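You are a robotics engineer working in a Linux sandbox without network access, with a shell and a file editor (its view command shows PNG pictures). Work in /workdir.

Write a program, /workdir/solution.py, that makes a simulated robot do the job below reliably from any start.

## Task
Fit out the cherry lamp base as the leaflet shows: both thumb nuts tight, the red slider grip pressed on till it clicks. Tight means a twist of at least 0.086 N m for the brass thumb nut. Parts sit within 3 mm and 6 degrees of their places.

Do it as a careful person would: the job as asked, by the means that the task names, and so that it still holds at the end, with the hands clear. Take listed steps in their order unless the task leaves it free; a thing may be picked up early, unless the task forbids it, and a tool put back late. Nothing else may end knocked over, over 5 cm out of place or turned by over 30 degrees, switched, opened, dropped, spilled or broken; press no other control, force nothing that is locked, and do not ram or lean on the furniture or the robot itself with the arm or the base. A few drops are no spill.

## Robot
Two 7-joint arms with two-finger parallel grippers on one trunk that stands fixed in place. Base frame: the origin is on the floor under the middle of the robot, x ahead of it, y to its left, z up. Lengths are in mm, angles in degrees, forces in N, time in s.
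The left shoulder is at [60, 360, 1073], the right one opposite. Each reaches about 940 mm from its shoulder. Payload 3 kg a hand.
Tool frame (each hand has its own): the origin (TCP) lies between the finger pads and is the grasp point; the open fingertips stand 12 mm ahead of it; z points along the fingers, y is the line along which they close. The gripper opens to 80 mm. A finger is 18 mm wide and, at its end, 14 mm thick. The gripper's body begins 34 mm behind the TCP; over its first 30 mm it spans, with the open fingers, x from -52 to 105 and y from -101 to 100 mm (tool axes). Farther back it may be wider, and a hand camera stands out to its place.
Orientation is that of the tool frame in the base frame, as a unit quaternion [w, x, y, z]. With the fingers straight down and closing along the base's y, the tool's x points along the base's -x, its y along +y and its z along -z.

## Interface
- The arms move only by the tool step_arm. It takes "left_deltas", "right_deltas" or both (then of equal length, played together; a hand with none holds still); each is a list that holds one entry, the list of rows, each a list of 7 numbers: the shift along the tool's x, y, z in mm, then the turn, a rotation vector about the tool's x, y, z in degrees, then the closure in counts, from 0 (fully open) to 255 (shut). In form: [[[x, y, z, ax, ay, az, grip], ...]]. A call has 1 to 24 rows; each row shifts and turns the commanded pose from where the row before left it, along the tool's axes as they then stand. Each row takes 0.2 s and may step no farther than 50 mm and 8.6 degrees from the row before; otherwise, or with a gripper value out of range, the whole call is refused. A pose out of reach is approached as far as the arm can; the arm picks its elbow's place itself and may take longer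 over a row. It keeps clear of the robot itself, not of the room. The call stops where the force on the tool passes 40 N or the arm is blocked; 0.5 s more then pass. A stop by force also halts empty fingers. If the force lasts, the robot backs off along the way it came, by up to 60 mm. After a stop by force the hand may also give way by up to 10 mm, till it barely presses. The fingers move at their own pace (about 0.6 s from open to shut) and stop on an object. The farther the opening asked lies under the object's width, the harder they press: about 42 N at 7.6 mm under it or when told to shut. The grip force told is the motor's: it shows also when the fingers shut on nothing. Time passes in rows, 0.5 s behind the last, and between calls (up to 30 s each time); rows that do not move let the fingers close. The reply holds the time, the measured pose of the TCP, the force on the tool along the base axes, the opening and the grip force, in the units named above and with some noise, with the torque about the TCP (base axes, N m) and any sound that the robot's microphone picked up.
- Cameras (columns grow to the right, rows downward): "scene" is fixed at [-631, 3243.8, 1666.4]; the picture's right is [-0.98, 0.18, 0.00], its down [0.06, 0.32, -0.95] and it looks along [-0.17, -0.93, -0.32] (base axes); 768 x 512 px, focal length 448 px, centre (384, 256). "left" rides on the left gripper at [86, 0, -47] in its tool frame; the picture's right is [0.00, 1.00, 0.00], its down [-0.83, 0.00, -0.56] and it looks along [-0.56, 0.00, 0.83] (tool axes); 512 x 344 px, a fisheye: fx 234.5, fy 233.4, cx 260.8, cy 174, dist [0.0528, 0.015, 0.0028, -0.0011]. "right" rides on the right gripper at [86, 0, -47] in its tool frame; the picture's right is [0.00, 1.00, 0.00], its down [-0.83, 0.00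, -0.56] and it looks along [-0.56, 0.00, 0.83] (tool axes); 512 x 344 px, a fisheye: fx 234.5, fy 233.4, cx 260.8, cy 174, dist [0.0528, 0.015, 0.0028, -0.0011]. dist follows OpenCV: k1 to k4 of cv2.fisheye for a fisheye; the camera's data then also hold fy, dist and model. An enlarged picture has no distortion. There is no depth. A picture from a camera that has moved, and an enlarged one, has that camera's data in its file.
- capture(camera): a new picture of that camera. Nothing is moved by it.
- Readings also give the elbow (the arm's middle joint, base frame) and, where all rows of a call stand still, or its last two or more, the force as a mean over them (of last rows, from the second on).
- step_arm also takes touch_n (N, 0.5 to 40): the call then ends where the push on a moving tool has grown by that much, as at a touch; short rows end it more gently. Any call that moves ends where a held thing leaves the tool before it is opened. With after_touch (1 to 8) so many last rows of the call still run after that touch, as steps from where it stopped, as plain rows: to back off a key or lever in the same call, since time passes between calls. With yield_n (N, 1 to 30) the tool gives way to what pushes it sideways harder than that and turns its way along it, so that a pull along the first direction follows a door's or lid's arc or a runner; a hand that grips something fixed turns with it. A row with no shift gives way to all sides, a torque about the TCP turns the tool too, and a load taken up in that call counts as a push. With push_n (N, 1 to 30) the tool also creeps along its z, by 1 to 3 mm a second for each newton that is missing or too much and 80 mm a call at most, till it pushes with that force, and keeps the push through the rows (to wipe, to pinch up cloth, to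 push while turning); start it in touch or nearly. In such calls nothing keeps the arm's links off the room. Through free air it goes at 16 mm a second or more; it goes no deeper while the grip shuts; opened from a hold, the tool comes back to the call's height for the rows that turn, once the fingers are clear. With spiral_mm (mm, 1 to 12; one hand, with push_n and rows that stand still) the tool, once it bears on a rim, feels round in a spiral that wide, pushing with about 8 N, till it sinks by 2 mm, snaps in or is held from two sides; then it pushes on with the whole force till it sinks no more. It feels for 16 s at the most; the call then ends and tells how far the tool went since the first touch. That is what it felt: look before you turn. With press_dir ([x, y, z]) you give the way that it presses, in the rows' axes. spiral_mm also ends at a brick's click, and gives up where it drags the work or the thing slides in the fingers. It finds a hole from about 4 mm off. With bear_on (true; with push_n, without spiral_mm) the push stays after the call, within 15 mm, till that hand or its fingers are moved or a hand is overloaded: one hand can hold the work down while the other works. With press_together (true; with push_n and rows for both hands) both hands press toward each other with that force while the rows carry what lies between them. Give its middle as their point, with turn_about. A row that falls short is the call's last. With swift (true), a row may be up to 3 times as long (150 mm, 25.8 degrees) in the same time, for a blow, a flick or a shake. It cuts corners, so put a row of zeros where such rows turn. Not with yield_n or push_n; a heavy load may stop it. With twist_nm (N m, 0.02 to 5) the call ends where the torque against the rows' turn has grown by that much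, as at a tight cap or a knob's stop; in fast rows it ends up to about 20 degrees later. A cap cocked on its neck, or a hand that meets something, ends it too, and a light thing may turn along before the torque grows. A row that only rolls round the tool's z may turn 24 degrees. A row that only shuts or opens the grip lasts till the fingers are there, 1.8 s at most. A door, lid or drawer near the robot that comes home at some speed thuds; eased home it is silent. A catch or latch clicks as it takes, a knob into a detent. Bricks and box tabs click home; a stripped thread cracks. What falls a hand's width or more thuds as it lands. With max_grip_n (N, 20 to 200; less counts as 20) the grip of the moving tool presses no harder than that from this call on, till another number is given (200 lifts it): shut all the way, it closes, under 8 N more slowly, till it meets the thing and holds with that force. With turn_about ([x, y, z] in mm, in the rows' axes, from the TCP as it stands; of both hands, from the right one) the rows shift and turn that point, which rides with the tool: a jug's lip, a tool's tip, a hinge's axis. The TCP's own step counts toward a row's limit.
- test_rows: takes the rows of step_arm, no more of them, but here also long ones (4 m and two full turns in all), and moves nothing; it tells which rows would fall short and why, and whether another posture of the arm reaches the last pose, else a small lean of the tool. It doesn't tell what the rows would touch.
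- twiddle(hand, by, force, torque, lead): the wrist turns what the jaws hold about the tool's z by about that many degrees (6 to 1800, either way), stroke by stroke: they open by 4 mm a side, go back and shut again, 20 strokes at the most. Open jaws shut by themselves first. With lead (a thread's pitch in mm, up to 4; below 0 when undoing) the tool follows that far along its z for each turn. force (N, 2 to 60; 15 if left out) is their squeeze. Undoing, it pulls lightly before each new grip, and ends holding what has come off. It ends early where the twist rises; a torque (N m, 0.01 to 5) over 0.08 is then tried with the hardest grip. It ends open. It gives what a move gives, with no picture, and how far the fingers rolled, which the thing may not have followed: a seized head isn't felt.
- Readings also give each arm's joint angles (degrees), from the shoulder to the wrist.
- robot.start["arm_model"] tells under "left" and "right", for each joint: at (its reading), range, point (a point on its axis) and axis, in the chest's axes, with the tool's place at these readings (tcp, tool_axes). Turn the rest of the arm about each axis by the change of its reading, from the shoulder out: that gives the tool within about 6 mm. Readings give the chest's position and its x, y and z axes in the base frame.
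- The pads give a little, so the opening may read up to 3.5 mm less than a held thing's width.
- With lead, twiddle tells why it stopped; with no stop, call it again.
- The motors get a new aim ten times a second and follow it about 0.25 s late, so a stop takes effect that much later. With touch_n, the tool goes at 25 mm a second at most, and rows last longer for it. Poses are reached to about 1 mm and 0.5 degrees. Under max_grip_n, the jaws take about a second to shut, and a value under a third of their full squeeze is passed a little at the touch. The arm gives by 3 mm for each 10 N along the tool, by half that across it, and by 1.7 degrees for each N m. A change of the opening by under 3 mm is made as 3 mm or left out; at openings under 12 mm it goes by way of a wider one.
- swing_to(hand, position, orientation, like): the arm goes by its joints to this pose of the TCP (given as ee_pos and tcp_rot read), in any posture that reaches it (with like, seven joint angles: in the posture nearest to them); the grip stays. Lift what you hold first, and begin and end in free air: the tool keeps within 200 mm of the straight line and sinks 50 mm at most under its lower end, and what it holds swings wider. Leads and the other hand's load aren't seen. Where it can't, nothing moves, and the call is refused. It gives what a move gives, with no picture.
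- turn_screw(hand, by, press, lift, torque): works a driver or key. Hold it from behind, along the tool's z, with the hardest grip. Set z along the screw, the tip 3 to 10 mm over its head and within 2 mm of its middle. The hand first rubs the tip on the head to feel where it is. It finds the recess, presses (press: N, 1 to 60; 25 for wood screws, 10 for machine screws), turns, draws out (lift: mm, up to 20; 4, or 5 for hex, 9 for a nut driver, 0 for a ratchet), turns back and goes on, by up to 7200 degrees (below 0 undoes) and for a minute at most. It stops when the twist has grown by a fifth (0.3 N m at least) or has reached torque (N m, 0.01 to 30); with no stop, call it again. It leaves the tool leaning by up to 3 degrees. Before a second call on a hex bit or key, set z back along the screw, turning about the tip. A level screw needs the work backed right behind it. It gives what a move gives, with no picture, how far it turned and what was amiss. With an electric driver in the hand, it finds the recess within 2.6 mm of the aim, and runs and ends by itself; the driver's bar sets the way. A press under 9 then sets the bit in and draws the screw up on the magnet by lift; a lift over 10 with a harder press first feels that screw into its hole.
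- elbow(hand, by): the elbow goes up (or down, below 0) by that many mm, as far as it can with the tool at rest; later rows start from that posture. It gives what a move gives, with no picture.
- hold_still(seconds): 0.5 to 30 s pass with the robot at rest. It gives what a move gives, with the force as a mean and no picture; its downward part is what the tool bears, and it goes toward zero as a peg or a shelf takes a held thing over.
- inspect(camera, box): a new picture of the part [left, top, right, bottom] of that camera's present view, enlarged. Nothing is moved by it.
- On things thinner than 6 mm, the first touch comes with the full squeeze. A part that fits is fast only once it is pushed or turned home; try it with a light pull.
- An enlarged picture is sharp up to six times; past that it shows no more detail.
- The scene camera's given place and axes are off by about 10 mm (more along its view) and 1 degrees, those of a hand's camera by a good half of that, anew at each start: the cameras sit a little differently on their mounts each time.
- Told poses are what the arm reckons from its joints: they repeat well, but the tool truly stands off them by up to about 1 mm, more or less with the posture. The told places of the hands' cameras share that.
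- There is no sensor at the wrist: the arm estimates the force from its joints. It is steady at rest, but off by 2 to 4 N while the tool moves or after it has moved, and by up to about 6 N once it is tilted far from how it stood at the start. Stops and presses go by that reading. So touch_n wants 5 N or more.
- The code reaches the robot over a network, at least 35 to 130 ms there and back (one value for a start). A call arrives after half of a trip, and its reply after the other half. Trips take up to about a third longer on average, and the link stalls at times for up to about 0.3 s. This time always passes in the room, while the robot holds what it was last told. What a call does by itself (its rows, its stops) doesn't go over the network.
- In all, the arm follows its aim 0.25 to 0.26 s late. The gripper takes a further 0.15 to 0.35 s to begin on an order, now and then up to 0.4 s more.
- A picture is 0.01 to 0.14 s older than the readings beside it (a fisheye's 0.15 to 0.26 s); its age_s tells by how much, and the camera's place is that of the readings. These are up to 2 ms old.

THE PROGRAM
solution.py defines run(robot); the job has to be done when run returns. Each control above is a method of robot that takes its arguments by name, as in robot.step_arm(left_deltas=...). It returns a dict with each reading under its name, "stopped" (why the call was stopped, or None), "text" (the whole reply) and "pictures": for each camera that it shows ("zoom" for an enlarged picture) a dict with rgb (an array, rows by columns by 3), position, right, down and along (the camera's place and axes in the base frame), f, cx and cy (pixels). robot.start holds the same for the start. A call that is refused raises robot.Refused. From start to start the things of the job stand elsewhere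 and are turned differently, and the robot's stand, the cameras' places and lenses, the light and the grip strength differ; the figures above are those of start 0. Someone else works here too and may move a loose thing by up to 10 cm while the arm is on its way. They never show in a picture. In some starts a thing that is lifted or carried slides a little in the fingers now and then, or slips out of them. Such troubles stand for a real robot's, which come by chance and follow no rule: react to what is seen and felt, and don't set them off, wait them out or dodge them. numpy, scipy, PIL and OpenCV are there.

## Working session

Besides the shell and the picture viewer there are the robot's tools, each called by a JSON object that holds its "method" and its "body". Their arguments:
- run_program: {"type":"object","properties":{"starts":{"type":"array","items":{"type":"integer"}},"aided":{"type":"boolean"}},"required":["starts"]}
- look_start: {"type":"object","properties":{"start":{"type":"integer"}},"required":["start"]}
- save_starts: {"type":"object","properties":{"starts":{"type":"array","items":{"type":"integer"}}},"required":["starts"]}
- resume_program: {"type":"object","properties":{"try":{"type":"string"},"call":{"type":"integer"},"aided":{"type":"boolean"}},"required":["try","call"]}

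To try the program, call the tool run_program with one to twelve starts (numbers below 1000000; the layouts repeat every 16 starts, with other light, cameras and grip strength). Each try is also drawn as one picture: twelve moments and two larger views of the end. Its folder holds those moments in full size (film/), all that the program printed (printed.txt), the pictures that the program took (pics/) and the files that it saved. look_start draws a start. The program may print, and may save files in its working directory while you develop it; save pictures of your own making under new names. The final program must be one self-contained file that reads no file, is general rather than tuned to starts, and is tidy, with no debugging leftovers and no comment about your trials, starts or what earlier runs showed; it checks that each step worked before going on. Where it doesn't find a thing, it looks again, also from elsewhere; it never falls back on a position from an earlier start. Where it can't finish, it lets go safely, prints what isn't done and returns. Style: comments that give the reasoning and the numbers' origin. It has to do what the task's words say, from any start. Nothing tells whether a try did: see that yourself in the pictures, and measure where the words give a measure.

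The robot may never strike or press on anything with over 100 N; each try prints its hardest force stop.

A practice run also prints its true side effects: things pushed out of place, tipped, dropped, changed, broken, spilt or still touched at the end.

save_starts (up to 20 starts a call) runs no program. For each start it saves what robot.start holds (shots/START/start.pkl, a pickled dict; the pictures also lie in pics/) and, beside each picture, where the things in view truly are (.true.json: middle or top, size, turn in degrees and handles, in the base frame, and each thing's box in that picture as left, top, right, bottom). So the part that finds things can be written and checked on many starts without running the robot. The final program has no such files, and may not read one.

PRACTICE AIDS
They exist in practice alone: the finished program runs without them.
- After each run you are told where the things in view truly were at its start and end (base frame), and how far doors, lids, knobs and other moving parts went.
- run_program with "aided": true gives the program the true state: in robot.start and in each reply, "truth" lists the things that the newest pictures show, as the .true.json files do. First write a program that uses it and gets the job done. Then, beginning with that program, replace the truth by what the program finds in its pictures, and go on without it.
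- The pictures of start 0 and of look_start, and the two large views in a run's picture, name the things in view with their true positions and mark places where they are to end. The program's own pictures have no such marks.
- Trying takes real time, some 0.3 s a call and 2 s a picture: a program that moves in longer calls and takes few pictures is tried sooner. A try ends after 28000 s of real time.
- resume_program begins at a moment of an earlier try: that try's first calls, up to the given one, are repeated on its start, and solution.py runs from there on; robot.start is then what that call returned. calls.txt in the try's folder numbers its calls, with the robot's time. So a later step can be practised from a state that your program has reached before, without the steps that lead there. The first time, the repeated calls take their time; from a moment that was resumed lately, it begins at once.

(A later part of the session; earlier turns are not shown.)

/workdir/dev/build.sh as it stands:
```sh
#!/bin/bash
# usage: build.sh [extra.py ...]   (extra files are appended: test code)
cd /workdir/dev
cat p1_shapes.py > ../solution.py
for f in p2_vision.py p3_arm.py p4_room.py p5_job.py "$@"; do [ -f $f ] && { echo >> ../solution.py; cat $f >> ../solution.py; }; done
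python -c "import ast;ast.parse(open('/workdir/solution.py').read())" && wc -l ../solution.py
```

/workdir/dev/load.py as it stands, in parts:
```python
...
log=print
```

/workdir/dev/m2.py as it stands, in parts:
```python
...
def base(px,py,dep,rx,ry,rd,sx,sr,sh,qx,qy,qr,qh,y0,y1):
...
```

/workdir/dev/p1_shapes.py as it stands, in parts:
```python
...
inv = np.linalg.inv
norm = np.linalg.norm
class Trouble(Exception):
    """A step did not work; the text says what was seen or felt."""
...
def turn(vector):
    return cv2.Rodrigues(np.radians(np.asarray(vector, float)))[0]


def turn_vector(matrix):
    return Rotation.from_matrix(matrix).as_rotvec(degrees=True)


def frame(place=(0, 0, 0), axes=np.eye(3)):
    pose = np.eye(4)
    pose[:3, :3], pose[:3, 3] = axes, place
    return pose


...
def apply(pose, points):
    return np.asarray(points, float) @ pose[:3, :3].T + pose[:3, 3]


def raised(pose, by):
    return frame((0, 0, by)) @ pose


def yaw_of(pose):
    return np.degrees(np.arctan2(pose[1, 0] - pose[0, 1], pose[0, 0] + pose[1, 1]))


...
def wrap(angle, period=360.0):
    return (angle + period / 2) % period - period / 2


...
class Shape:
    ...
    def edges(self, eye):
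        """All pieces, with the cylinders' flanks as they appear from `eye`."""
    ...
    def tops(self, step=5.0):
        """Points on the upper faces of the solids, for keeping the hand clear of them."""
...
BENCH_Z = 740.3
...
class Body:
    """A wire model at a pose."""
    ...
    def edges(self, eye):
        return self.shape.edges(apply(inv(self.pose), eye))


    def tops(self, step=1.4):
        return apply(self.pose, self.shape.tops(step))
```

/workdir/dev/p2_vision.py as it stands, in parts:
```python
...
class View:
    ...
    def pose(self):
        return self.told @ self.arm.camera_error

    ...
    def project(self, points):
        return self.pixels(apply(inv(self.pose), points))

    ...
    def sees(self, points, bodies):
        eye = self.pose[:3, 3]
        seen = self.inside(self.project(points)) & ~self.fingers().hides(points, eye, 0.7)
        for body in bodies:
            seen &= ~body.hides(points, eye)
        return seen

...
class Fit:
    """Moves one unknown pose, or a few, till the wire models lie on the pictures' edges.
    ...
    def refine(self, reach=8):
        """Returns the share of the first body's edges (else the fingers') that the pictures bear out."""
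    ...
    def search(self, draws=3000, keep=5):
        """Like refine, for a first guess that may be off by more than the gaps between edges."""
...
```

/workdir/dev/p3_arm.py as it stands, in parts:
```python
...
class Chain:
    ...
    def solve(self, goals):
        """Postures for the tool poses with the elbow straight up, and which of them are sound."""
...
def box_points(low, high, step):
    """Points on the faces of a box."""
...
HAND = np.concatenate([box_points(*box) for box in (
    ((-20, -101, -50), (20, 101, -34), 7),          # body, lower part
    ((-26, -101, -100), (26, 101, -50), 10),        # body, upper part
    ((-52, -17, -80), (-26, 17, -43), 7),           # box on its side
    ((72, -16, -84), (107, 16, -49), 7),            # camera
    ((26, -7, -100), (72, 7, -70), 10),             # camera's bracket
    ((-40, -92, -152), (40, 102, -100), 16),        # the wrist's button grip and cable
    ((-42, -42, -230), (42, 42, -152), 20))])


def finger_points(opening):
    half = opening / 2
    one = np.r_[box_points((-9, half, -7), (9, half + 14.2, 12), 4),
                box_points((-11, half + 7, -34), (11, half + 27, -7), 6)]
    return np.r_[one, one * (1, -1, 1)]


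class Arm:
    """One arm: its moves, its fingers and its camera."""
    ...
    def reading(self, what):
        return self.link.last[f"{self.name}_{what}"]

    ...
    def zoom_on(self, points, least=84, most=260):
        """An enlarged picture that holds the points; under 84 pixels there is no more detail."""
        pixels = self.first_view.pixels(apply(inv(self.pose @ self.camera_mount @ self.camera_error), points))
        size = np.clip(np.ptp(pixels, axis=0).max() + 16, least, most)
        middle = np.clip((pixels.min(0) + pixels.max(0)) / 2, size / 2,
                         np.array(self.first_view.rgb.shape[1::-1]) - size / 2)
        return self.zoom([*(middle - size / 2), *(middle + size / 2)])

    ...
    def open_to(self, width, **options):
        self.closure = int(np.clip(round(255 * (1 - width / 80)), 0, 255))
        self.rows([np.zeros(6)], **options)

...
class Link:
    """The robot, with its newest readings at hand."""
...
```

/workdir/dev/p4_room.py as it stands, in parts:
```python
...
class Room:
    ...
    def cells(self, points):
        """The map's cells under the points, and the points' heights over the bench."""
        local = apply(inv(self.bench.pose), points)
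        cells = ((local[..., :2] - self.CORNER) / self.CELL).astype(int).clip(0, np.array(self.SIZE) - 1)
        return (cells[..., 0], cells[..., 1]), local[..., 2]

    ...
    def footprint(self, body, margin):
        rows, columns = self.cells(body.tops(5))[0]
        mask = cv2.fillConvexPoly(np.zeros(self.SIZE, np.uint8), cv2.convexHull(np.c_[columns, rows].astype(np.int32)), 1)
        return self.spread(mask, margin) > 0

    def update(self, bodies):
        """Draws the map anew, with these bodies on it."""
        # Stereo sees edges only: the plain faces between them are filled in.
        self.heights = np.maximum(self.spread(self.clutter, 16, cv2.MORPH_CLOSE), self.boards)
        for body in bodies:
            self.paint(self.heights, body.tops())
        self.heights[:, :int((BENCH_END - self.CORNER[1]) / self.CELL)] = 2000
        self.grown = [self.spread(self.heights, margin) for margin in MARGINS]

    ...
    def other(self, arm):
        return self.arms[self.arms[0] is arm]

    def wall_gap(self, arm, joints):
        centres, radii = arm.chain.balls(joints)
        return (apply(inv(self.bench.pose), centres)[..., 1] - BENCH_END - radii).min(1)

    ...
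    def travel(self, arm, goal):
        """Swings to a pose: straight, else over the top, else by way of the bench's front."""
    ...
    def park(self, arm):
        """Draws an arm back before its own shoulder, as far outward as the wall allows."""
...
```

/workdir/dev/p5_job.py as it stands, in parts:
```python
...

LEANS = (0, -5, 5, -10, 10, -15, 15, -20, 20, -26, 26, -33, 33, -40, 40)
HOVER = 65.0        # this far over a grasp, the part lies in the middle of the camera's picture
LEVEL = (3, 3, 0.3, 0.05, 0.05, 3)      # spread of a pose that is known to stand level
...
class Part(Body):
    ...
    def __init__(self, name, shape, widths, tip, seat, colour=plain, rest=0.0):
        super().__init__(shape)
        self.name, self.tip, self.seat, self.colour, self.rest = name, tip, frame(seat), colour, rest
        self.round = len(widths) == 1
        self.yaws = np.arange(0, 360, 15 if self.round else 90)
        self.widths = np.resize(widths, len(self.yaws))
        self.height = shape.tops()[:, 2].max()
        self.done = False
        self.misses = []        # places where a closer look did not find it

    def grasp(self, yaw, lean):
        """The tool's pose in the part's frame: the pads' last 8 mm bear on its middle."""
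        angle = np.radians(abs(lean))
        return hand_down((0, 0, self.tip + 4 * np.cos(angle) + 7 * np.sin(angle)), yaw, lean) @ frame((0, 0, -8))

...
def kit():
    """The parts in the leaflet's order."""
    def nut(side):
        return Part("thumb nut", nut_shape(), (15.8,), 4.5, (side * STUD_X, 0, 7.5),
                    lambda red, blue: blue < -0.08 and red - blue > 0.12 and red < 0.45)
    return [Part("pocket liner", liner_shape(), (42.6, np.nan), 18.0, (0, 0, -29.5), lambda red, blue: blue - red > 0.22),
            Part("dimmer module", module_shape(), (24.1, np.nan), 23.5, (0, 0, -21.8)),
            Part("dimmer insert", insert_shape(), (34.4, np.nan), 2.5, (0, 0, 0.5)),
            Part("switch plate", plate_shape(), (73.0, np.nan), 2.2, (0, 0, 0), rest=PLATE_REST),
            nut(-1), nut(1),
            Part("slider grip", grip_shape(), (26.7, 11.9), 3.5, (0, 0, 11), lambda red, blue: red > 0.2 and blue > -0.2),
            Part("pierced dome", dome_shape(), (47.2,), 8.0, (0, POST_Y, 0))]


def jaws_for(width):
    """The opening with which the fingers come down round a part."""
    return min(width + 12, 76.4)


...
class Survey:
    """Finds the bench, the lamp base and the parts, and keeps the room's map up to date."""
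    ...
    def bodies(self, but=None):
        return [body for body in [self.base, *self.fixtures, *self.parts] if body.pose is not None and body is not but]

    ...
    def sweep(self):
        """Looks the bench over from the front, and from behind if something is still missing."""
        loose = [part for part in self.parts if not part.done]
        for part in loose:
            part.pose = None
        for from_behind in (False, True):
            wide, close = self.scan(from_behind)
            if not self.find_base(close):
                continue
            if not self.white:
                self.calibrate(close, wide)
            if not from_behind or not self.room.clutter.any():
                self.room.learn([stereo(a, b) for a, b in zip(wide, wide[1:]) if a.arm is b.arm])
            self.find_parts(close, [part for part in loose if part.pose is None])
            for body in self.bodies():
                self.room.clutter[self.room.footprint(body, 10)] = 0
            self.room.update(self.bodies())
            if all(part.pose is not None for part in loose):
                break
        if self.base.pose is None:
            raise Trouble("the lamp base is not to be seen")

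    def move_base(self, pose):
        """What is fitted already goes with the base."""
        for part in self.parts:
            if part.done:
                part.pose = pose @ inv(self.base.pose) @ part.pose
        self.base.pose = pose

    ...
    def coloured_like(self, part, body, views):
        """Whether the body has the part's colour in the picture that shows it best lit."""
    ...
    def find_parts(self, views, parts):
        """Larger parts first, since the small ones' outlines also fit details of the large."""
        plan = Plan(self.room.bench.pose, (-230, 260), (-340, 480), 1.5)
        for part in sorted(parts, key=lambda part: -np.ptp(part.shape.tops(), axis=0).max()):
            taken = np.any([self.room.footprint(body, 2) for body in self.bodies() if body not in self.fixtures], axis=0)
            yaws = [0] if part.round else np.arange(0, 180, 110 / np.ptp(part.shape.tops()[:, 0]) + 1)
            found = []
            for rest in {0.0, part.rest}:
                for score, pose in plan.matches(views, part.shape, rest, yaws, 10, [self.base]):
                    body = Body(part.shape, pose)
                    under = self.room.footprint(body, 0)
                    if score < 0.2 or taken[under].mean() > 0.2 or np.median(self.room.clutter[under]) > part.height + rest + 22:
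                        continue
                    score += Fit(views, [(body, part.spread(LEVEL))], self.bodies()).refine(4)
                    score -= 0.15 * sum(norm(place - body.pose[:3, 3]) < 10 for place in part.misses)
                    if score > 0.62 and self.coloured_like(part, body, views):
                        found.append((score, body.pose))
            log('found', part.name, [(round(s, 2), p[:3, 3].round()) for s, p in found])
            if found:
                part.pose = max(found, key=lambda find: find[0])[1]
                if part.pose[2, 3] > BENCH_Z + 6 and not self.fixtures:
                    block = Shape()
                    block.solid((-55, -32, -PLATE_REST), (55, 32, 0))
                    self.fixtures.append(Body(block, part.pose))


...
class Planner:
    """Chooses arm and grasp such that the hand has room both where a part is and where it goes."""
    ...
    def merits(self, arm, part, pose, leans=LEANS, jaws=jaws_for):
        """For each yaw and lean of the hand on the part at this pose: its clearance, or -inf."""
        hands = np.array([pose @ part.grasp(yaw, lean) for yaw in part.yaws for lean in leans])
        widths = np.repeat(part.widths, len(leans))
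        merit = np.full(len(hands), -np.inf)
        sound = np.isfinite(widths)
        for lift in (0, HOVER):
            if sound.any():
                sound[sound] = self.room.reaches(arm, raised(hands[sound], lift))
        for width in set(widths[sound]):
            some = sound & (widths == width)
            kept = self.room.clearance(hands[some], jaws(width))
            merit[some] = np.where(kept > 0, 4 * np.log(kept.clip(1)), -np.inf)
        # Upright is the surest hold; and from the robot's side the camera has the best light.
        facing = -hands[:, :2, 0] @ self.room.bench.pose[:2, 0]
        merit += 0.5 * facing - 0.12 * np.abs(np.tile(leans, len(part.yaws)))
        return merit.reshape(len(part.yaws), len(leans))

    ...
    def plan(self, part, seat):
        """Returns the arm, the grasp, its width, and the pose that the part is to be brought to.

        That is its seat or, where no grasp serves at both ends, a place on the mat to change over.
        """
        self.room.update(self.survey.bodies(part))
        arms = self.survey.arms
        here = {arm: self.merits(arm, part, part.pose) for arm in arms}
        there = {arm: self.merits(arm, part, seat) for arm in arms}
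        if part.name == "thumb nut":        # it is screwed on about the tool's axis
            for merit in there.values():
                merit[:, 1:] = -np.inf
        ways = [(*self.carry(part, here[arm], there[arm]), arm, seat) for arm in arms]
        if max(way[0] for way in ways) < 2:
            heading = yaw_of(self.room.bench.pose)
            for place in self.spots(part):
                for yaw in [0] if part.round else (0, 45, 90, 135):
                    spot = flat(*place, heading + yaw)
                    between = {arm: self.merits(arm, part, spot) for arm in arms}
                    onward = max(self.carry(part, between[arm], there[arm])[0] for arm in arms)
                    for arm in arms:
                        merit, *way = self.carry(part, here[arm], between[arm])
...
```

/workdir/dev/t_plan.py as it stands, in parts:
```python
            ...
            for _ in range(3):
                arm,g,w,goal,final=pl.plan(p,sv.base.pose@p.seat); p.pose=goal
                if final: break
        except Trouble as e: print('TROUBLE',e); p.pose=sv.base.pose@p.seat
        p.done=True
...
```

```bash
cd /workdir/dev; python - <<'E'
s=open('p5_job.py').read()
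s=s.replace("(42.6, np.nan)","(42.6, 67.0)").replace("(24.1, np.nan)","(24.1, 56.0)").replace("(34.4, np.nan)","(34.4, 66.8)")
s=s.replace("    return min(width + 12, 76.4)","    return width + (12 if width < 70 else 3.4)")
s=s.replace('''        self.done = False
''','''        # The liner sinks deeper than the fingers may go: it is let go this far over its seat.
        self.drop = max(0.0, 1.7 - tip - seat[2])
        self.done = False
''')
s=s.replace("np.where(kept > 0, 4 * np.log(kept.clip(1)), -np.inf)","np.where(kept > 0, 11 - 11 / kept.clip(1), -np.inf)")
s=s.replace("merit += 0.5 * facing - 0.12 * np.abs(np.tile(leans, len(part.yaws)))","lean = np.abs(np.tile(leans, len(part.yaws)))\n        merit += 0.4 * facing - 0.1 * lean - 1.2 * (lean > 0)")
s=s.replace('''        if part.name == "thumb nut":        # it is screwed on about the tool's axis
            for merit in there.values():
                merit[:, 1:] = -np.inf
''','''        for merit in there.values():        # a nut is screwed on about the tool's axis
            merit[:, np.abs(LEANS) > (0 if part.name == "thumb nut" else 20)] = -np.inf
''')
s=s.replace("if max(way[0] for way in ways) < 2:","if max(way[0] for way in ways) < 1.2 * max(merit.max() for merit in here.values()) - 3:")
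s=s.replace("np.median(self.room.clutter[under])","np.percentile(self.room.clutter[under], 80)")
open('p5_job.py','w').write(s)
s=open('t_plan.py').read()
s=s.replace("pl.plan(p,sv.base.pose@p.seat); p.pose=goal","pl.plan(p,raised(sv.base.pose@p.seat,p.drop)); p.pose=raised(goal,-p.drop*final)")
s=s.replace("print('TROUBLE',e);","print('TROUBLE',e); why(pl,p,p.pose); why(pl,p,raised(sv.base.pose@p.seat,p.drop));")
s=s.replace("ims=[]","""ims=[]
def why(pl,p,pose):
    R=pl.room; out=[]
    for arm in pl.survey.arms:
        for yaw,w in zip(p.yaws,p.widths):
            if np.isnan(w): continue
            H=np.array([pose@p.grasp(yaw,l) for l in LEANS]); j,ok=arm.chain.solve(H); j2,ok2=arm.chain.solve(raised(H,HOVER)); wg=R.wall_gap(arm,j)
            pts=np.r_[finger_points(jaws_for(w)),HAND]
            for h,l,o,o2,g in zip(H,LEANS,ok,ok2,wg):
                if not o: continue
                c,z=R.cells(apply(h,pts)); pen=R.grown[0][c]-z; i=pen.argmax()
                out.append((max(pen[i],6-g),arm.name,round(wrap(yaw+yaw_of(pose))),l,bool(o2),round(g),pts[i].round(),apply(h,pts[i]).round(),int((pen>0).sum())))
    out.sort(key=lambda o:o[0])
    for o in out[:3]: print('      ',round(o[0],1),*o[1:])
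""",1)
open('t_plan.py','w').write(s)
E
export OMP_NUM_THREADS=1; (python t_plan.py 0 1 2 3 4 5 6 7 > o1.txt 2>&1 & python t_plan.py 8 9 10 11 12 13 14 15 > o2.txt 2>&1; wait); cat o1.txt o2.txt | grep -v "lean 0 clear \[ *\(8\|12\)\..*to seat\|times" | cut -c1-150
```

```text
===== 0
plan pocket liner left merit 9.0 yaw 71 lean 0 clear [ 5. 12.] to [ 543. -248.] -90
plan dimmer module left merit 9.0 yaw -85 lean 0 clear [12. 12.] to [ 543. -248.] -90
plan pierced dome right merit 5.5 yaw 60 lean -40 clear [12. 12.] to [543.  22.] 0
===== 1
plan dimmer module right merit 8.2 yaw -2 lean 20 clear [12.  5.] to seat 81
===== 2
plan pocket liner left merit 6.7 yaw 11 lean 20 clear [ 5. 12.] to [758.   4.] 45
TROUBLE no hand has the room and the reach to take the switch plate to its place
       10.1 right -180 -15 True 64 [ -5. -52.  12.] [ 789. -408.  755.] 25
       10.1 right 0 15 True 64 [ 5. 52. 12.] [ 789. -408.  755.] 25
       10.2 right -180 10 True 63 [  9. -52.  12.] [ 801. -408.  754.] 25
       -2.2 right -83 0 True 158 [ -5. -45.  12.] [ 741. -243.  788.] 0
       -2.2 right 97 0 True 158 [ 5. 45. 12.] [ 741. -243.  788.] 0
       -2.0 right -83 5 True 164 [ 9. 45. 12.] [ 830. -218.  788.] 0
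plan pierced dome right merit 11.7 yaw 0 lean 5 clear [12.  8.] to seat 7
===== 3
plan pocket liner left merit 9.0 yaw 49 lean 0 clear [12. 12.] to [ 622. -157.] 0
plan thumb nut left merit 5.9 yaw 165 lean -33 clear [12. 12.] to [562.   8.] 0
plan slider grip left merit 7.2 yaw -50 lean -5 clear [ 3. 12.] to [562.   8.] 0
===== 4
plan pocket liner left merit 9.1 yaw 74 lean 10 clear [12. 12.] to [ 576. -293.] -45
plan dimmer insert right merit 9.4 yaw 64 lean 10 clear [5. 5.] to seat 77
plan thumb nut right merit 4.4 yaw 45 lean 10 clear [ 2. 12.] to [ 561. -128.] 0
===== 5
plan pocket liner right merit 8.1 yaw 43 lean 20 clear [8. 5.] to seat 88
plan dimmer insert right merit 10.3 yaw 46 lean 0 clear [3. 3.] to seat 88
plan slider grip right merit 11.1 yaw -10 lean 0 clear [3. 5.] to seat -2
plan pierced dome right merit 10.3 yaw 0 lean 15 clear [12.  8.] to seat -2
===== 6
plan pocket liner right merit 7.3 yaw 29 lean 26 clear [12. 12.] to [ 561. -282.] 45
plan dimmer module left merit 9.0 yaw 7 lean 10 clear [12. 12.] to [ 561. -282.] 0
plan dimmer insert right merit 10.7 yaw 11 lean 0 clear [5. 3.] to seat 85
===== 7
plan dimmer module left merit 9.0 yaw 83 lean 0 clear [12. 12.] to [560.  52.] 0
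plan dimmer insert right merit 6.4 yaw 41 lean -20 clear [3. 5.] to seat 88
===== 8
WRONG pocket liner [822.82  55.15 740.5 ] [[824.0, 60.0, 753.0]]
WRONG dimmer module [714.7   69.2  740.89] [[716.0, 73.0, 760.0]]
plan pocket liner right merit 7.3 yaw 25 lean 26 clear [12. 12.] to [ 560. -413.] 0
plan slider grip right merit 12.9 yaw -39 lean 0 clear [5. 8.] to seat -1
plan pierced dome right merit 11.7 yaw 0 lean 5 clear [12.  8.] to seat -1
===== 9
MISSING thumb nut [[880.0, -236.0, 745.0]]
plan pocket liner left merit 6.2 yaw -52 lean 33 clear [12. 12.] to [ 562. -338.] -45
TROUBLE no hand has the room and the reach to take the thumb nut to its place
       2.4 right 175 -15 True 108 [107.   3. -49.] [ 968. -247.  833.] 7
       4.4 right -170 -15 True 105 [107.  16. -49.] [ 970. -236.  833.] 16
       4.9 right 175 -20 True 107 [-52.  17. -43.] [ 812. -247.  781.] 26
       -4.3 right -89 5 True 112 [ 9. 21. 12.] [ 759. -227.  798.] 0
       -4.3 right 91 -5 True 112 [ -9. -21.  12.] [ 759. -227.  798.] 0
       -4.2 right -89 -10 True 99 [ -9. -25.  12.] [ 714. -245.  798.] 0
plan slider grip right merit 10.4 yaw 19 lean 15 clear [12. 12.] to seat 91
===== 10
MISSING thumb nut [[636.0, -48.0, 745.0]]
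MISSING pierced dome [[579.0, -228.0, 758.0]]
plan pocket liner left merit 1.4 yaw -134 lean -40 clear [ 3. 12.] to [611.  53.] -45
plan dimmer module right merit 9.0 yaw 60 lean 5 clear [12. 12.] to [ 628. -427.] 0
plan dimmer insert right merit 10.3 yaw 79 lean 0 clear [3. 3.] to seat 86
plan pierced dome right merit 11.7 yaw 6 lean 5 clear [12.  8.] to seat -4
===== 11
plan pocket liner left merit 5.4 yaw -94 lean -33 clear [ 8. 12.] to [561.  23.] 0
plan dimmer module left merit 9.0 yaw 37 lean 0 clear [12. 12.] to [561.  23.] 0
TROUBLE no hand has the room and the reach to take the dimmer insert to its place
       5.1 left -156 -26 True 559 [ -20. -101.  -34.] [804. 195. 779.] 4
       5.1 left 24 26 True 559 [ 20. 101. -34.] [804. 195. 779.] 4
       14.5 left -156 -33 True 549 [-20. -94. -34.] [804. 187. 774.] 11
       -3.0 right -90 0 True 127 [-2. 37. 12.] [ 783. -191.  789.] 0
       -3.0 right 90 0 True 127 [  2. -37.  12.] [ 783. -191.  789.] 0
       -2.8 right -90 -5 True 123 [-9. 37. 12.] [ 783. -198.  789.] 0
TROUBLE no hand has the room and the reach to take the thumb nut to its place
       0.9 right -15 10 True 74 [-9. 25. 12.] [ 900. -300.  748.] 2
       5.6 right 165 -26 True 71 [-52. -17. -43.] [ 822. -287.  775.] 4
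       8.3 right -15 15 True 74 [107.  16. -49.] [ 774. -275.  778.] 14
       -4.5 right -90 0 True 107 [ -5. -25.  12.] [ 721. -241.  798.] 0
       -4.5 right 90 0 True 107 [ 5. 25. 12.] [ 721. -241.  798.] 0
       -4.3 right -90 -5 True 102 [ -9. -25.  12.] [ 721. -244.  798.] 0
===== 12
plan pocket liner right merit 9.0 yaw 155 lean 0 clear [12. 12.] to [ 561. -427.] -90
plan dimmer insert left merit 4.6 yaw 126 lean -40 clear [12. 12.] to [741.  53.] -135
plan thumb nut right merit 10.2 yaw -90 lean 5 clear [12. 12.] to [561.  23.] 0
TROUBLE no hand has the room and the reach to take the slider grip to its place
       20.7 right 173 -26 True 194 [ -2. -19.  12.] [851. -13. 746.] 32
       20.7 right -7 26 True 194 [ 2. 19. 12.] [851. -13. 746.] 32
       21.6 right 173 -33 True 191 [ -5. -19.  12.] [849. -12. 745.] 43
       -4.1 right 6 0 True 119 [  5. -26.  12.] [ 721. -232.  801.] 0
       -4.1 right -174 0 True 119 [-5. 26. 12.] [ 721. -232.  801.] 0
       -4.1 right -84 0 True 119 [-2. 19. 12.] [ 743. -205.  801.] 0
===== 13
TROUBLE no hand has the room and the reach to take the switch plate to its place
       -2.2 left -43 0 True 275 [ 2. 45. 12.] [769. 335. 788.] 0
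       -2.0 left -43 5 True 296 [  9. -42.  12.] [704. 276. 788.] 0
       -2.0 left -43 -5 True 255 [-9. 45. 12.] [776. 328. 788.] 0
plan pierced dome left merit 10.3 yaw -15 lean 15 clear [12.  8.] to seat 47
===== 14
MISSING thumb nut [[764.0, -371.0, 745.0]]
plan pocket liner left merit 5.4 yaw -87 lean 33 clear [ 8. 12.] to [ 541. -353.] -45
TROUBLE no hand has the room and the reach to take the thumb nut to its place
       10.6 right -75 20 True -5 [  9. -28.  12.] [ 619. -509.  744.] 0
       1883.0 right 105 -40 True 16 [ 95.  16. -49.] [ 642. -548.  857.] 30
       1883.0 right 75 -40 True 31 [ 95.  -3. -49.] [ 641. -544.  857.] 30
       -4.5 right -85 0 True 145 [ -5. -17.  12.] [ 703. -155.  797.] 0
       -4.5 right 95 0 True 145 [ 5. 17. 12.] [ 703. -155.  797.] 0
       -4.3 right -85 -5 True 140 [ -9. -28.  12.] [ 693. -159.  797.] 0
plan thumb nut right merit 8.7 yaw -81 lean 0 clear [2. 8.] to seat 5
===== 15
MISSING thumb nut [[888.0, -224.0, 745.0]]
plan pocket liner right merit 10.6 yaw 8 lean 0 clear [5. 3.] to seat -90
plan switch plate right merit 8.5 yaw 0 lean 0 clear [2. 3.] to seat -90
plan thumb nut right merit -4.4 yaw 180 lean -20 clear [ 1. 12.] to [561.  22.] 0
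TROUBLE no hand has the room and the reach to take the thumb nut to its place
       1.2 right 159 -15 True 117 [-11.  41. -29.] [ 855. -255.  783.] 1
       3.4 right 174 -15 True 113 [107. -10. -49.] [ 977. -224.  833.] 2
       3.4 right -171 -15 True 110 [107.  16. -49.] [ 978. -226.  833.] 4
       -4.5 right -90 0 True 119 [  2. -21.  12.] [ 725. -208.  798.] 0
       -4.5 right 90 0 True 119 [-2. 21. 12.] [ 725. -208.  798.] 0
       -4.3 right -90 -5 True 114 [-9. 21. 12.] [ 767. -218.  797.] 0
plan slider grip right merit 9.9 yaw 16 lean 10 clear [5. 8.] to seat 0
```

```bash
cd /workdir/dev
python - <<'E'
s=open('p3_arm.py').read()
s=s.replace('''    ((72, -16, -84), (107, 16, -49), 7),            # camera
    ((26, -7, -100), (72, 7, -70), 10),             # camera's bracket
''','''    ((26, -7, -100), (80, 7, -72), 10),             # camera's bracket
''').replace('''    ((-42, -42, -230), (42, 42, -152), 20))])''','''    ((-42, -42, -230), (42, 42, -152), 20))]
    + [apply(frame((90.5, 0, -67), turn((0, -34, 0))), box_points((-13, -16, -12), (13, 16, 12), 6))])     # camera''')
s=s.replace('''    one = np.r_[box_points((-9, half, -7), (9, half + 14.2, 12), 4),
                box_points((-11, half + 7, -34), (11, half + 27, -7), 6)]''','''    slant = box_points((-10, 0, -22), (10, 14.2, -7), 5)
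    slant[:, 1] += half - 0.8 * (slant[:, 2] + 7)
    one = np.r_[box_points((-9, half, -7), (9, half + 14.2, 12), 4), slant,
                box_points((-11, half + 7, -34), (11, half + 27, -22), 6)]''')
open('p3_arm.py','w').write(s)
s=open('p5_job.py').read()
s=s.replace("width + (12 if width < 70 else 3.4)","width + (8 if width < 70 else 3.4)")
s=s.replace("LEANS = (0, -5, 5, -10, 10, -15, 15, -20, 20, -26, 26, -33, 33, -40, 40)","LEANS = (0, *(side * lean for lean in (5, 10, 13, 16, 20, 24, 28, 33, 40) for side in (-1, 1)))")
s=s.replace('''                self.room.clutter[self.room.footprint(body, 10)] = 0
''','''                self.room.forget(body)
''')
s+='''

# ------------------------------------------------------------------------------ handling

TOUCH = 8.0         # N; the arm's estimate of the force is off by up to 6
IN_HAND = (2.0, 0.5, 2.0, 1.0, 3.0, 1.0)        # spread of a part's pose between the pads


class Job:
    def __init__(self, robot):
        self.link = Link(robot)
        self.arms = [Arm(self.link, name) for name in ("left", "right")]
        self.parts = kit()
        self.survey = Survey(self.arms, self.parts)
        self.room, self.base = self.survey.room, self.survey.base
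        self.planner = Planner(self.survey)

    def outline(self, body, margin):
        points = apply(body.pose, np.array(body.shape.pieces)[:, 2])
        return np.concatenate([points + step for step in margin * np.r_[np.eye(3)[:2], -np.eye(3)[:2]]])

    def sight(self, arm, part):
        """Takes a close look at a part that lies free; says whether it is there."""
        view = arm.zoom_on(self.outline(part, 12))
        seen = Body(part.shape, part.pose)
        support = Fit([view], [(seen, part.spread(LEVEL))], self.survey.bodies(part)).search()
        log('sight', part.name, round(support, 2), six(inv(part.pose) @ seen.pose), view=view, bodies=[seen])
        if support < 0.4 or not self.survey.coloured_like(part, seen, [view]):
            return False
        part.pose = seen.pose
        return True

    def lower(self, arm, goal, slow=6.0):
        """Down to a pose, feeling for a touch; returns by how much it stayed above."""
        stopped = None
        if arm.aim[2, 3] - goal[2, 3] > slow + 1:
            stopped = arm.line(raised(goal, slow), 5, touch_n=TOUCH)
        if not stopped:
            stopped = arm.line(goal, 1.3, touch_n=TOUCH)
        log('lower', six(inv(goal) @ arm.pose), arm.reading('force'), stopped)
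        return arm.pose[2, 3] - goal[2, 3]

    def rise(self, arm, by=HOVER):
        stopped = arm.line(raised(arm.aim, by), 15)
        if stopped:
            raise Trouble(f"the {arm.name} hand is caught: {stopped}")

    def pick(self, part, seat):
        """Takes a part up. Returns the arm, where the part is to go, and whether that is its seat."""
        for _ in range(4):
            if part.pose is None:
                self.survey.sweep()
            if part.pose is None:
                raise Trouble(f"the {part.name} is not to be seen")
            arm, grasp, width, goal, final = self.planner.plan(part, seat)
            self.room.park(self.room.other(arm))
            arm.open_to(jaws_for(width))
            self.room.update(self.survey.bodies())
            self.room.travel(arm, raised(part.pose @ grasp, HOVER))
            self.room.update(self.survey.bodies(part))
            expected = part.pose
            if not self.sight(arm, part):
                part.misses.append(part.pose[:3, 3])
                part.pose = None
            elif norm((part.pose - expected)[:3, 3]) < 3:
                break
        else:
            raise Trouble(f"the {part.name} is never where it was seen")
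        hand = part.pose @ grasp
        arm.line(raised(hand, HOVER - 20))
        short = self.lower(arm, hand)
        if short > 1.5:
            raise Trouble(f"the fingers landed {short:.0f} mm too high at the {part.name}")
        arm.open_to(0, max_grip_n=part.squeeze)
        log('closed', arm.opening, width, arm.reading('grasp_force'), six(inv(hand) @ arm.pose), arm.reading('force'))
        if not -4 < arm.opening - width < 1.5:
            raise Trouble(f"the fingers closed to {arm.opening:.1f} mm on the {part.name}, not to {width}")
        arm.held = inv(arm.pose) @ part.pose
        arm.held[1, 3] = grasp_back = inv(grasp)[1, 3]
        arm.load = apply(arm.held, np.array(part.shape.pieces)[:, 2])
        part.pose = None
        self.rise(arm)
        return arm, goal, final

    def look_at_load(self, arm, part):
        """Measures how the part sits between the pads."""
        seen = Body(part.shape, arm.pose @ arm.held)
        view = arm.zoom_on(self.outline(seen, 5), most=344)
        sideways = abs(arm.held[1, 0]) > 0.7
        spread = np.array(IN_HAND)[[1, 0, 2, 4, 3, 5]] if sideways else IN_HAND
        support = Fit([view], [(seen, (2, 2, 2, 3, 3, 1e-3) if part.round else spread)]).search()
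        log('load', part.name, round(support, 2), six(inv(arm.held) @ inv(view.tool) @ seen.pose), arm.opening, view=view, bodies=[seen])
        if support < 0.35:
            raise Trouble(f"the {part.name} is not in the fingers")
        arm.held = inv(view.tool) @ seen.pose

    def look_at_base(self, arm, screens=()):
        view = arm.zoom_on(apply(self.base.pose, [(x, y, 0) for x in (-70, 70) for y in (-55, 85)]), most=300)
        fitted = [part for part in self.parts if part.done]
        seen = Body(self.base.shape, self.base.pose)
        support = Fit([view], [(seen, (1.5, 1.5, 0.4, 0.1, 0.1, 0.6))], fitted + list(screens)).refine(10)
        log('base', round(support, 2), six(inv(self.base.pose) @ seen.pose), view=view, bodies=[seen], screens=fitted + list(screens) + [seen])
        if support < 0.25:
            raise Trouble("the lamp base is not where it was")
        self.survey.move_base(seen.pose)
        return view

    def let_go(self, arm):
        arm.open_to(min(arm.opening + 8, 80))
        arm.held, arm.load = None, np.zeros((0, 3))

    def put_down(self, arm, part, goal):
        self.room.travel(arm, raised(goal @ inv(arm.held), HOVER))
        self.look_at_load(arm, part)
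        hand = goal @ inv(arm.held)
        arm.line(raised(hand, HOVER - 20))
        self.lower(arm, raised(hand, -0.3))
        part.pose = goal
        self.let_go(arm)
        self.rise(arm)

    def bring(self, part):
        """Gets the part over its seat, and returns the arm and the pose at which to let go of it."""
        for _ in range(3):
            arm, goal, final = self.pick(part, raised(self.base.pose @ part.seat, part.drop))
            if final:
                break
            self.put_down(arm, part, goal)
        on_base = inv(self.base.pose) @ goal
        self.room.travel(arm, raised(goal @ inv(arm.held), HOVER))
        self.look_at_load(arm, part)
        self.look_at_base(arm, [Body(part.shape, arm.pose @ arm.held)])
        hand = self.base.pose @ on_base @ inv(arm.held)
        arm.line(raised(hand, HOVER - 15))
        return arm, hand, on_base

    def check(self, arm, part, on_base):
        """Looks at how a part sits on the base; returns its offset from its seat."""
        seat = self.base.pose @ raised(on_base, -part.drop)
        seen = Body(part.shape, seat)
        view = arm.zoom_on(self.outline(seen, 8), most=344)
        others = [self.base] + [other for other in self.parts if other.done]
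        support = Fit([view], [(seen, part.spread((0.7, 0.7, 3, 1.5, 1.5, 1.5)))], others).search()
        log('check', part.name, round(support, 2), six(inv(seat) @ seen.pose), view=view, bodies=[seen], screens=others + [seen])
        part.pose = seat
'''
s=s.replace("        self.done = False\n","        self.squeeze = 25\n        self.done = False\n")
open('p5_job.py','w').write(s)
s=open('p4_room.py').read()
s=s.replace('''    def update(self, bodies):''','''    def forget(self, body):
        """Takes what stereo made of a known body, stray points included, out of the clutter."""
        self.clutter[self.footprint(body, 10)] = 0
        self.clutter[self.footprint(body, 24) & (self.clutter < min(body.tops()[:, 2].max() - BENCH_Z + 28, 52))] = 0

    def update(self, bodies):''')
open('p4_room.py','w').write(s)
E
cat > x_log.py <<'E'

# ---- development logging
import pickle
np.set_printoptions(suppress=True,linewidth=200,precision=2)
LOG={'n':0,'link':None}
def six(p): return np.r_[p[:3,3],turn_vector(p[:3,:3])].round(2)
def log(*a,view=None,bodies=(),screens=None):
    if view is not None:
        LOG['n']+=1; k=1
        im=np.ascontiguousarray((255*(view.rgb[...,::-1]/255)**0.7).astype(np.uint8))
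        for b in bodies:
            p=apply(b.pose,b.edges(view.pose[:3,3])); p=p[view.sees(p[:,::2],bodies if screens is None else screens).all(1)]
            for q in view.project(p): cv2.polylines(im,[(q[1:4]*16).astype(np.int32)],False,(0,255,0),1,cv2.LINE_AA,4)
        cv2.imwrite(f"o{LOG['n']:03d}_{a[0]}.jpg",im[::-1,::-1])
        pickle.dump(dict(data=view.data,opening=view.opening,error=view.arm.camera_error,mount=view.arm.camera_mount,poses=[b.pose for b in bodies],what=a[:2]),open(f"o{LOG['n']:03d}_{a[0]}.pkl",'wb'))
        a=a+(f"#{LOG['n']}",)
    print(f"[{LOG['link'].last['clock']:.0f} c{LOG['link'].calls}]" if LOG['link'] else '',*a)
_call=Link.call
def _logged(self,tool,**k):
    LOG['link']=self; self.calls=getattr(self,'calls',0)+1
    r=_call(self,tool,**k)
    t=r.get('text','')
    for line in t.split('\n'):
        if any(w in line.lower() for w in ('sound','click','thud','crack','heard')): print('   TEXT:',line[:300])
    return r
Link.call=_logged
E
cat > x_t1.py <<'E'
def run(robot):
    job=Job(robot); job.survey.sweep()
    for part in job.parts[:4]:
        arm,hand,on_base=job.bring(part)
        job.lower(arm,hand,14)
        job.let_go(arm); job.rise(arm); job.check(arm,part,on_base); part.done=True
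E
./build.sh x_log.py x_t1.py
```

```text
1485 ../solution.py
```

{"method": "run_program", "body": {"starts": [1]}}

```text
start 1: the program crashed; ended at 129 s after 89 calls; force stops 0; side effects: dm plate is still touched; picture: runs/015_start1/film.png
truly, at the start (base frame, mm): cherry lamp base middle [785.0, -172.0, 785.0], turned -99.0 degrees; pocket liner middle [630.0, -115.0, 753.0], turned -169.0 degrees; dimmer module middle [790.0, 17.0, 760.0], turned -2.0 degrees; dimmer insert middle [632.0, 72.0, 745.0], turned -55.0 degrees; stepped switch plate middle [792.0, -412.0, 756.0], turned 0.0 degrees; pierced dome middle [561.0, -325.0, 758.0], turned -21.0 degrees; brass thumb nut middle [623.0, -442.0, 745.0], turned 168.0 degrees; brass thumb nut middle [696.0, -431.0, 745.0], turned 127.0 degrees; slider grip middle [642.0, -260.0, 746.0], turned 43.0 degrees; small buffing block middle [587.0, 200.0, 758.0], turned -84.0 degrees; dusting brush middle [662.0, 160.0, 775.0], turned -90.0 degrees; filler wax stick middle [652.0, 220.0, 771.0], turned -90.0 degrees; sealed polish flask middle [712.0, 215.0, 776.0], turned -90.0 degrees; sealed wax pot middle [787.0, 210.0, 757.0], turned -90.0 degrees
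truly, at the end (base frame, mm): cherry lamp base middle [785.0, -172.0, 785.0], turned -99.0 degrees; pocket liner middle [759.0, -169.0, 769.0], turned -98.0 degrees; dimmer module middle [760.0, -168.0, 783.0], turned 81.0 degrees; dimmer insert middle [760.0, -168.0, 791.0], turned 82.0 degrees; stepped switch plate middle [792.0, -412.0, 756.0], turned 0.0 degrees; pierced dome middle [561.0, -325.0, 758.0], turned -21.0 degrees; brass thumb nut middle [696.0, -431.0, 745.0], turned 127.0 degrees; slider grip middle [642.0, -260.0, 746.0], turned 43.0 degrees; leaflet middle [1014.0, -179.0, 873.0], turned -90.0 degrees
 pose now lies on the row's line, as far along as the tool got
[63 c48] check pocket liner 0.45 [ 0.39 -0.29 -2.04  0.48 -0.66  0.77] #4
[63 c48] plan dimmer module right merit 8.2 yaw -2 lean 20 clear [12.  5.] to seat 81
[69 c51] sight dimmer module 0.69 [-0.87  0.03  0.17 -0.   -0.   -0.03] #5
[74 c54] lower [-0.23  0.51  0.48 -0.16 -0.03  0.12] [0.9, -1.0, 3.1] None
[75 c55] closed 24.4 24.1 25.7 [-0.23  0.51  0.48 -0.05 -0.03  0.1 ] [1.2, -1.0, 3.2]
[80 c58] load dimmer module 0.59 [ 0.41  0.01  0.23 -0.18 -0.48 -0.27] 24.4 #6
[80 c59] base 0.68 [ 0.39 -0.06  0.08  0.01 -0.01  0.02] #7
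[87 c62] lower [-0.13 -0.05  0.05 -0.08  0.15  0.06] [1.7, -1.9, 1.6] None
[90 c65] check dimmer module 0.66 [ 0.09 -0.12 -0.57 -0.25 -0.26 -0.01] #8
[90 c65] plan dimmer insert right merit 10.9 yaw -55 lean 0 clear [12.  3.] to seat 81
[96 c68] sight dimmer insert 0.78 [-0.03 -1.03 -0.05  0.   -0.01 -0.17] #9
[101 c71] lower [ 0.15  0.76  0.66 -0.05 -0.11 -0.2 ] [0.1, -1.2, 1.2] None
[102 c72] closed 33.9 34.4 25.0 [ 0.07  0.7   0.56 -0.05 -0.11 -0.2 ] [-0.2, -1.7, 0.6]
[109 c75] load dimmer insert 0.75 [-1.23  0.12  0.14  0.12 -0.23 -0.02] 33.9 #10
[109 c76] base 0.69 [-0.27 -0.34 -0.01 -0.01 -0.01  0.06] #11
[115 c79] lower [-0.59 -0.46 -0.27 -0.02  0.16 -0.27] [0.5, -0.8, 1.4] None
[118 c82] check dimmer insert 0.77 [ 0.16  0.97  0.2  -0.08 -0.44  0.19] #12
[118 c82] plan switch plate right merit 11.0 yaw 0 lean 0 clear [12.  3.] to seat 81
[122 c85] sight switch plate 0.7 [-0.75 -0.45  0.04  0.   -0.   -0.07] #13
[127 c88] lower [ 0.1  -0.33  0.23  0.11  0.23  0.03] [0.0, -2.8, -0.1] None
[129 c89] closed 61.6 73.0 25.7 [ 0.1  -0.23  0.33  0.11  0.23  0.03] [-0.2, -2.7, -0.2]
Traceback (most recent call last):
  File "solution.py", line 1483, in run
    arm,hand,on_base=job.bring(part)
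                     ~~~~~~~~~^^^^^^
  File "solution.py", line 1431, in bring
    arm, goal, final = self.pick(part, raised(self.base.pose @ part.seat, part.drop))
                       ~~~~~~~~~^^^^^^^^^^^^^^^^^^^^^^^^^^^^^^^^^^^^^^^^^^^^^^^^^^^^^
  File "solution.py", line 1383, in pick
    raise Trouble(f"the fingers closed to {arm.opening:.1f} mm on the {part.name}, not to {width}")
<run_path>.Trouble: the fingers closed to 61.6 mm on the switch plate, not to 73.0
```

```bash
cd /workdir/dev && wc -l p*.py x_*.py && cat build.sh
```

```text
  311 p1_shapes.py
  333 p2_vision.py
  194 p3_arm.py
  181 p4_room.py
  428 p5_job.py
   23 x_hand.py
   26 x_log.py
   26 x_scan.py
    6 x_t1.py
 1528 total
#!/bin/bash
# usage: build.sh [extra.py ...]   (extra files are appended: test code)
cd /workdir/dev
cat p1_shapes.py > ../solution.py
for f in p2_vision.py p3_arm.py p4_room.py p5_job.py "$@"; do [ -f $f ] && { echo >> ../solution.py; cat $f >> ../solution.py; }; done
python -c "import ast;ast.parse(open('/workdir/solution.py').read())" && wc -l ../solution.py
```

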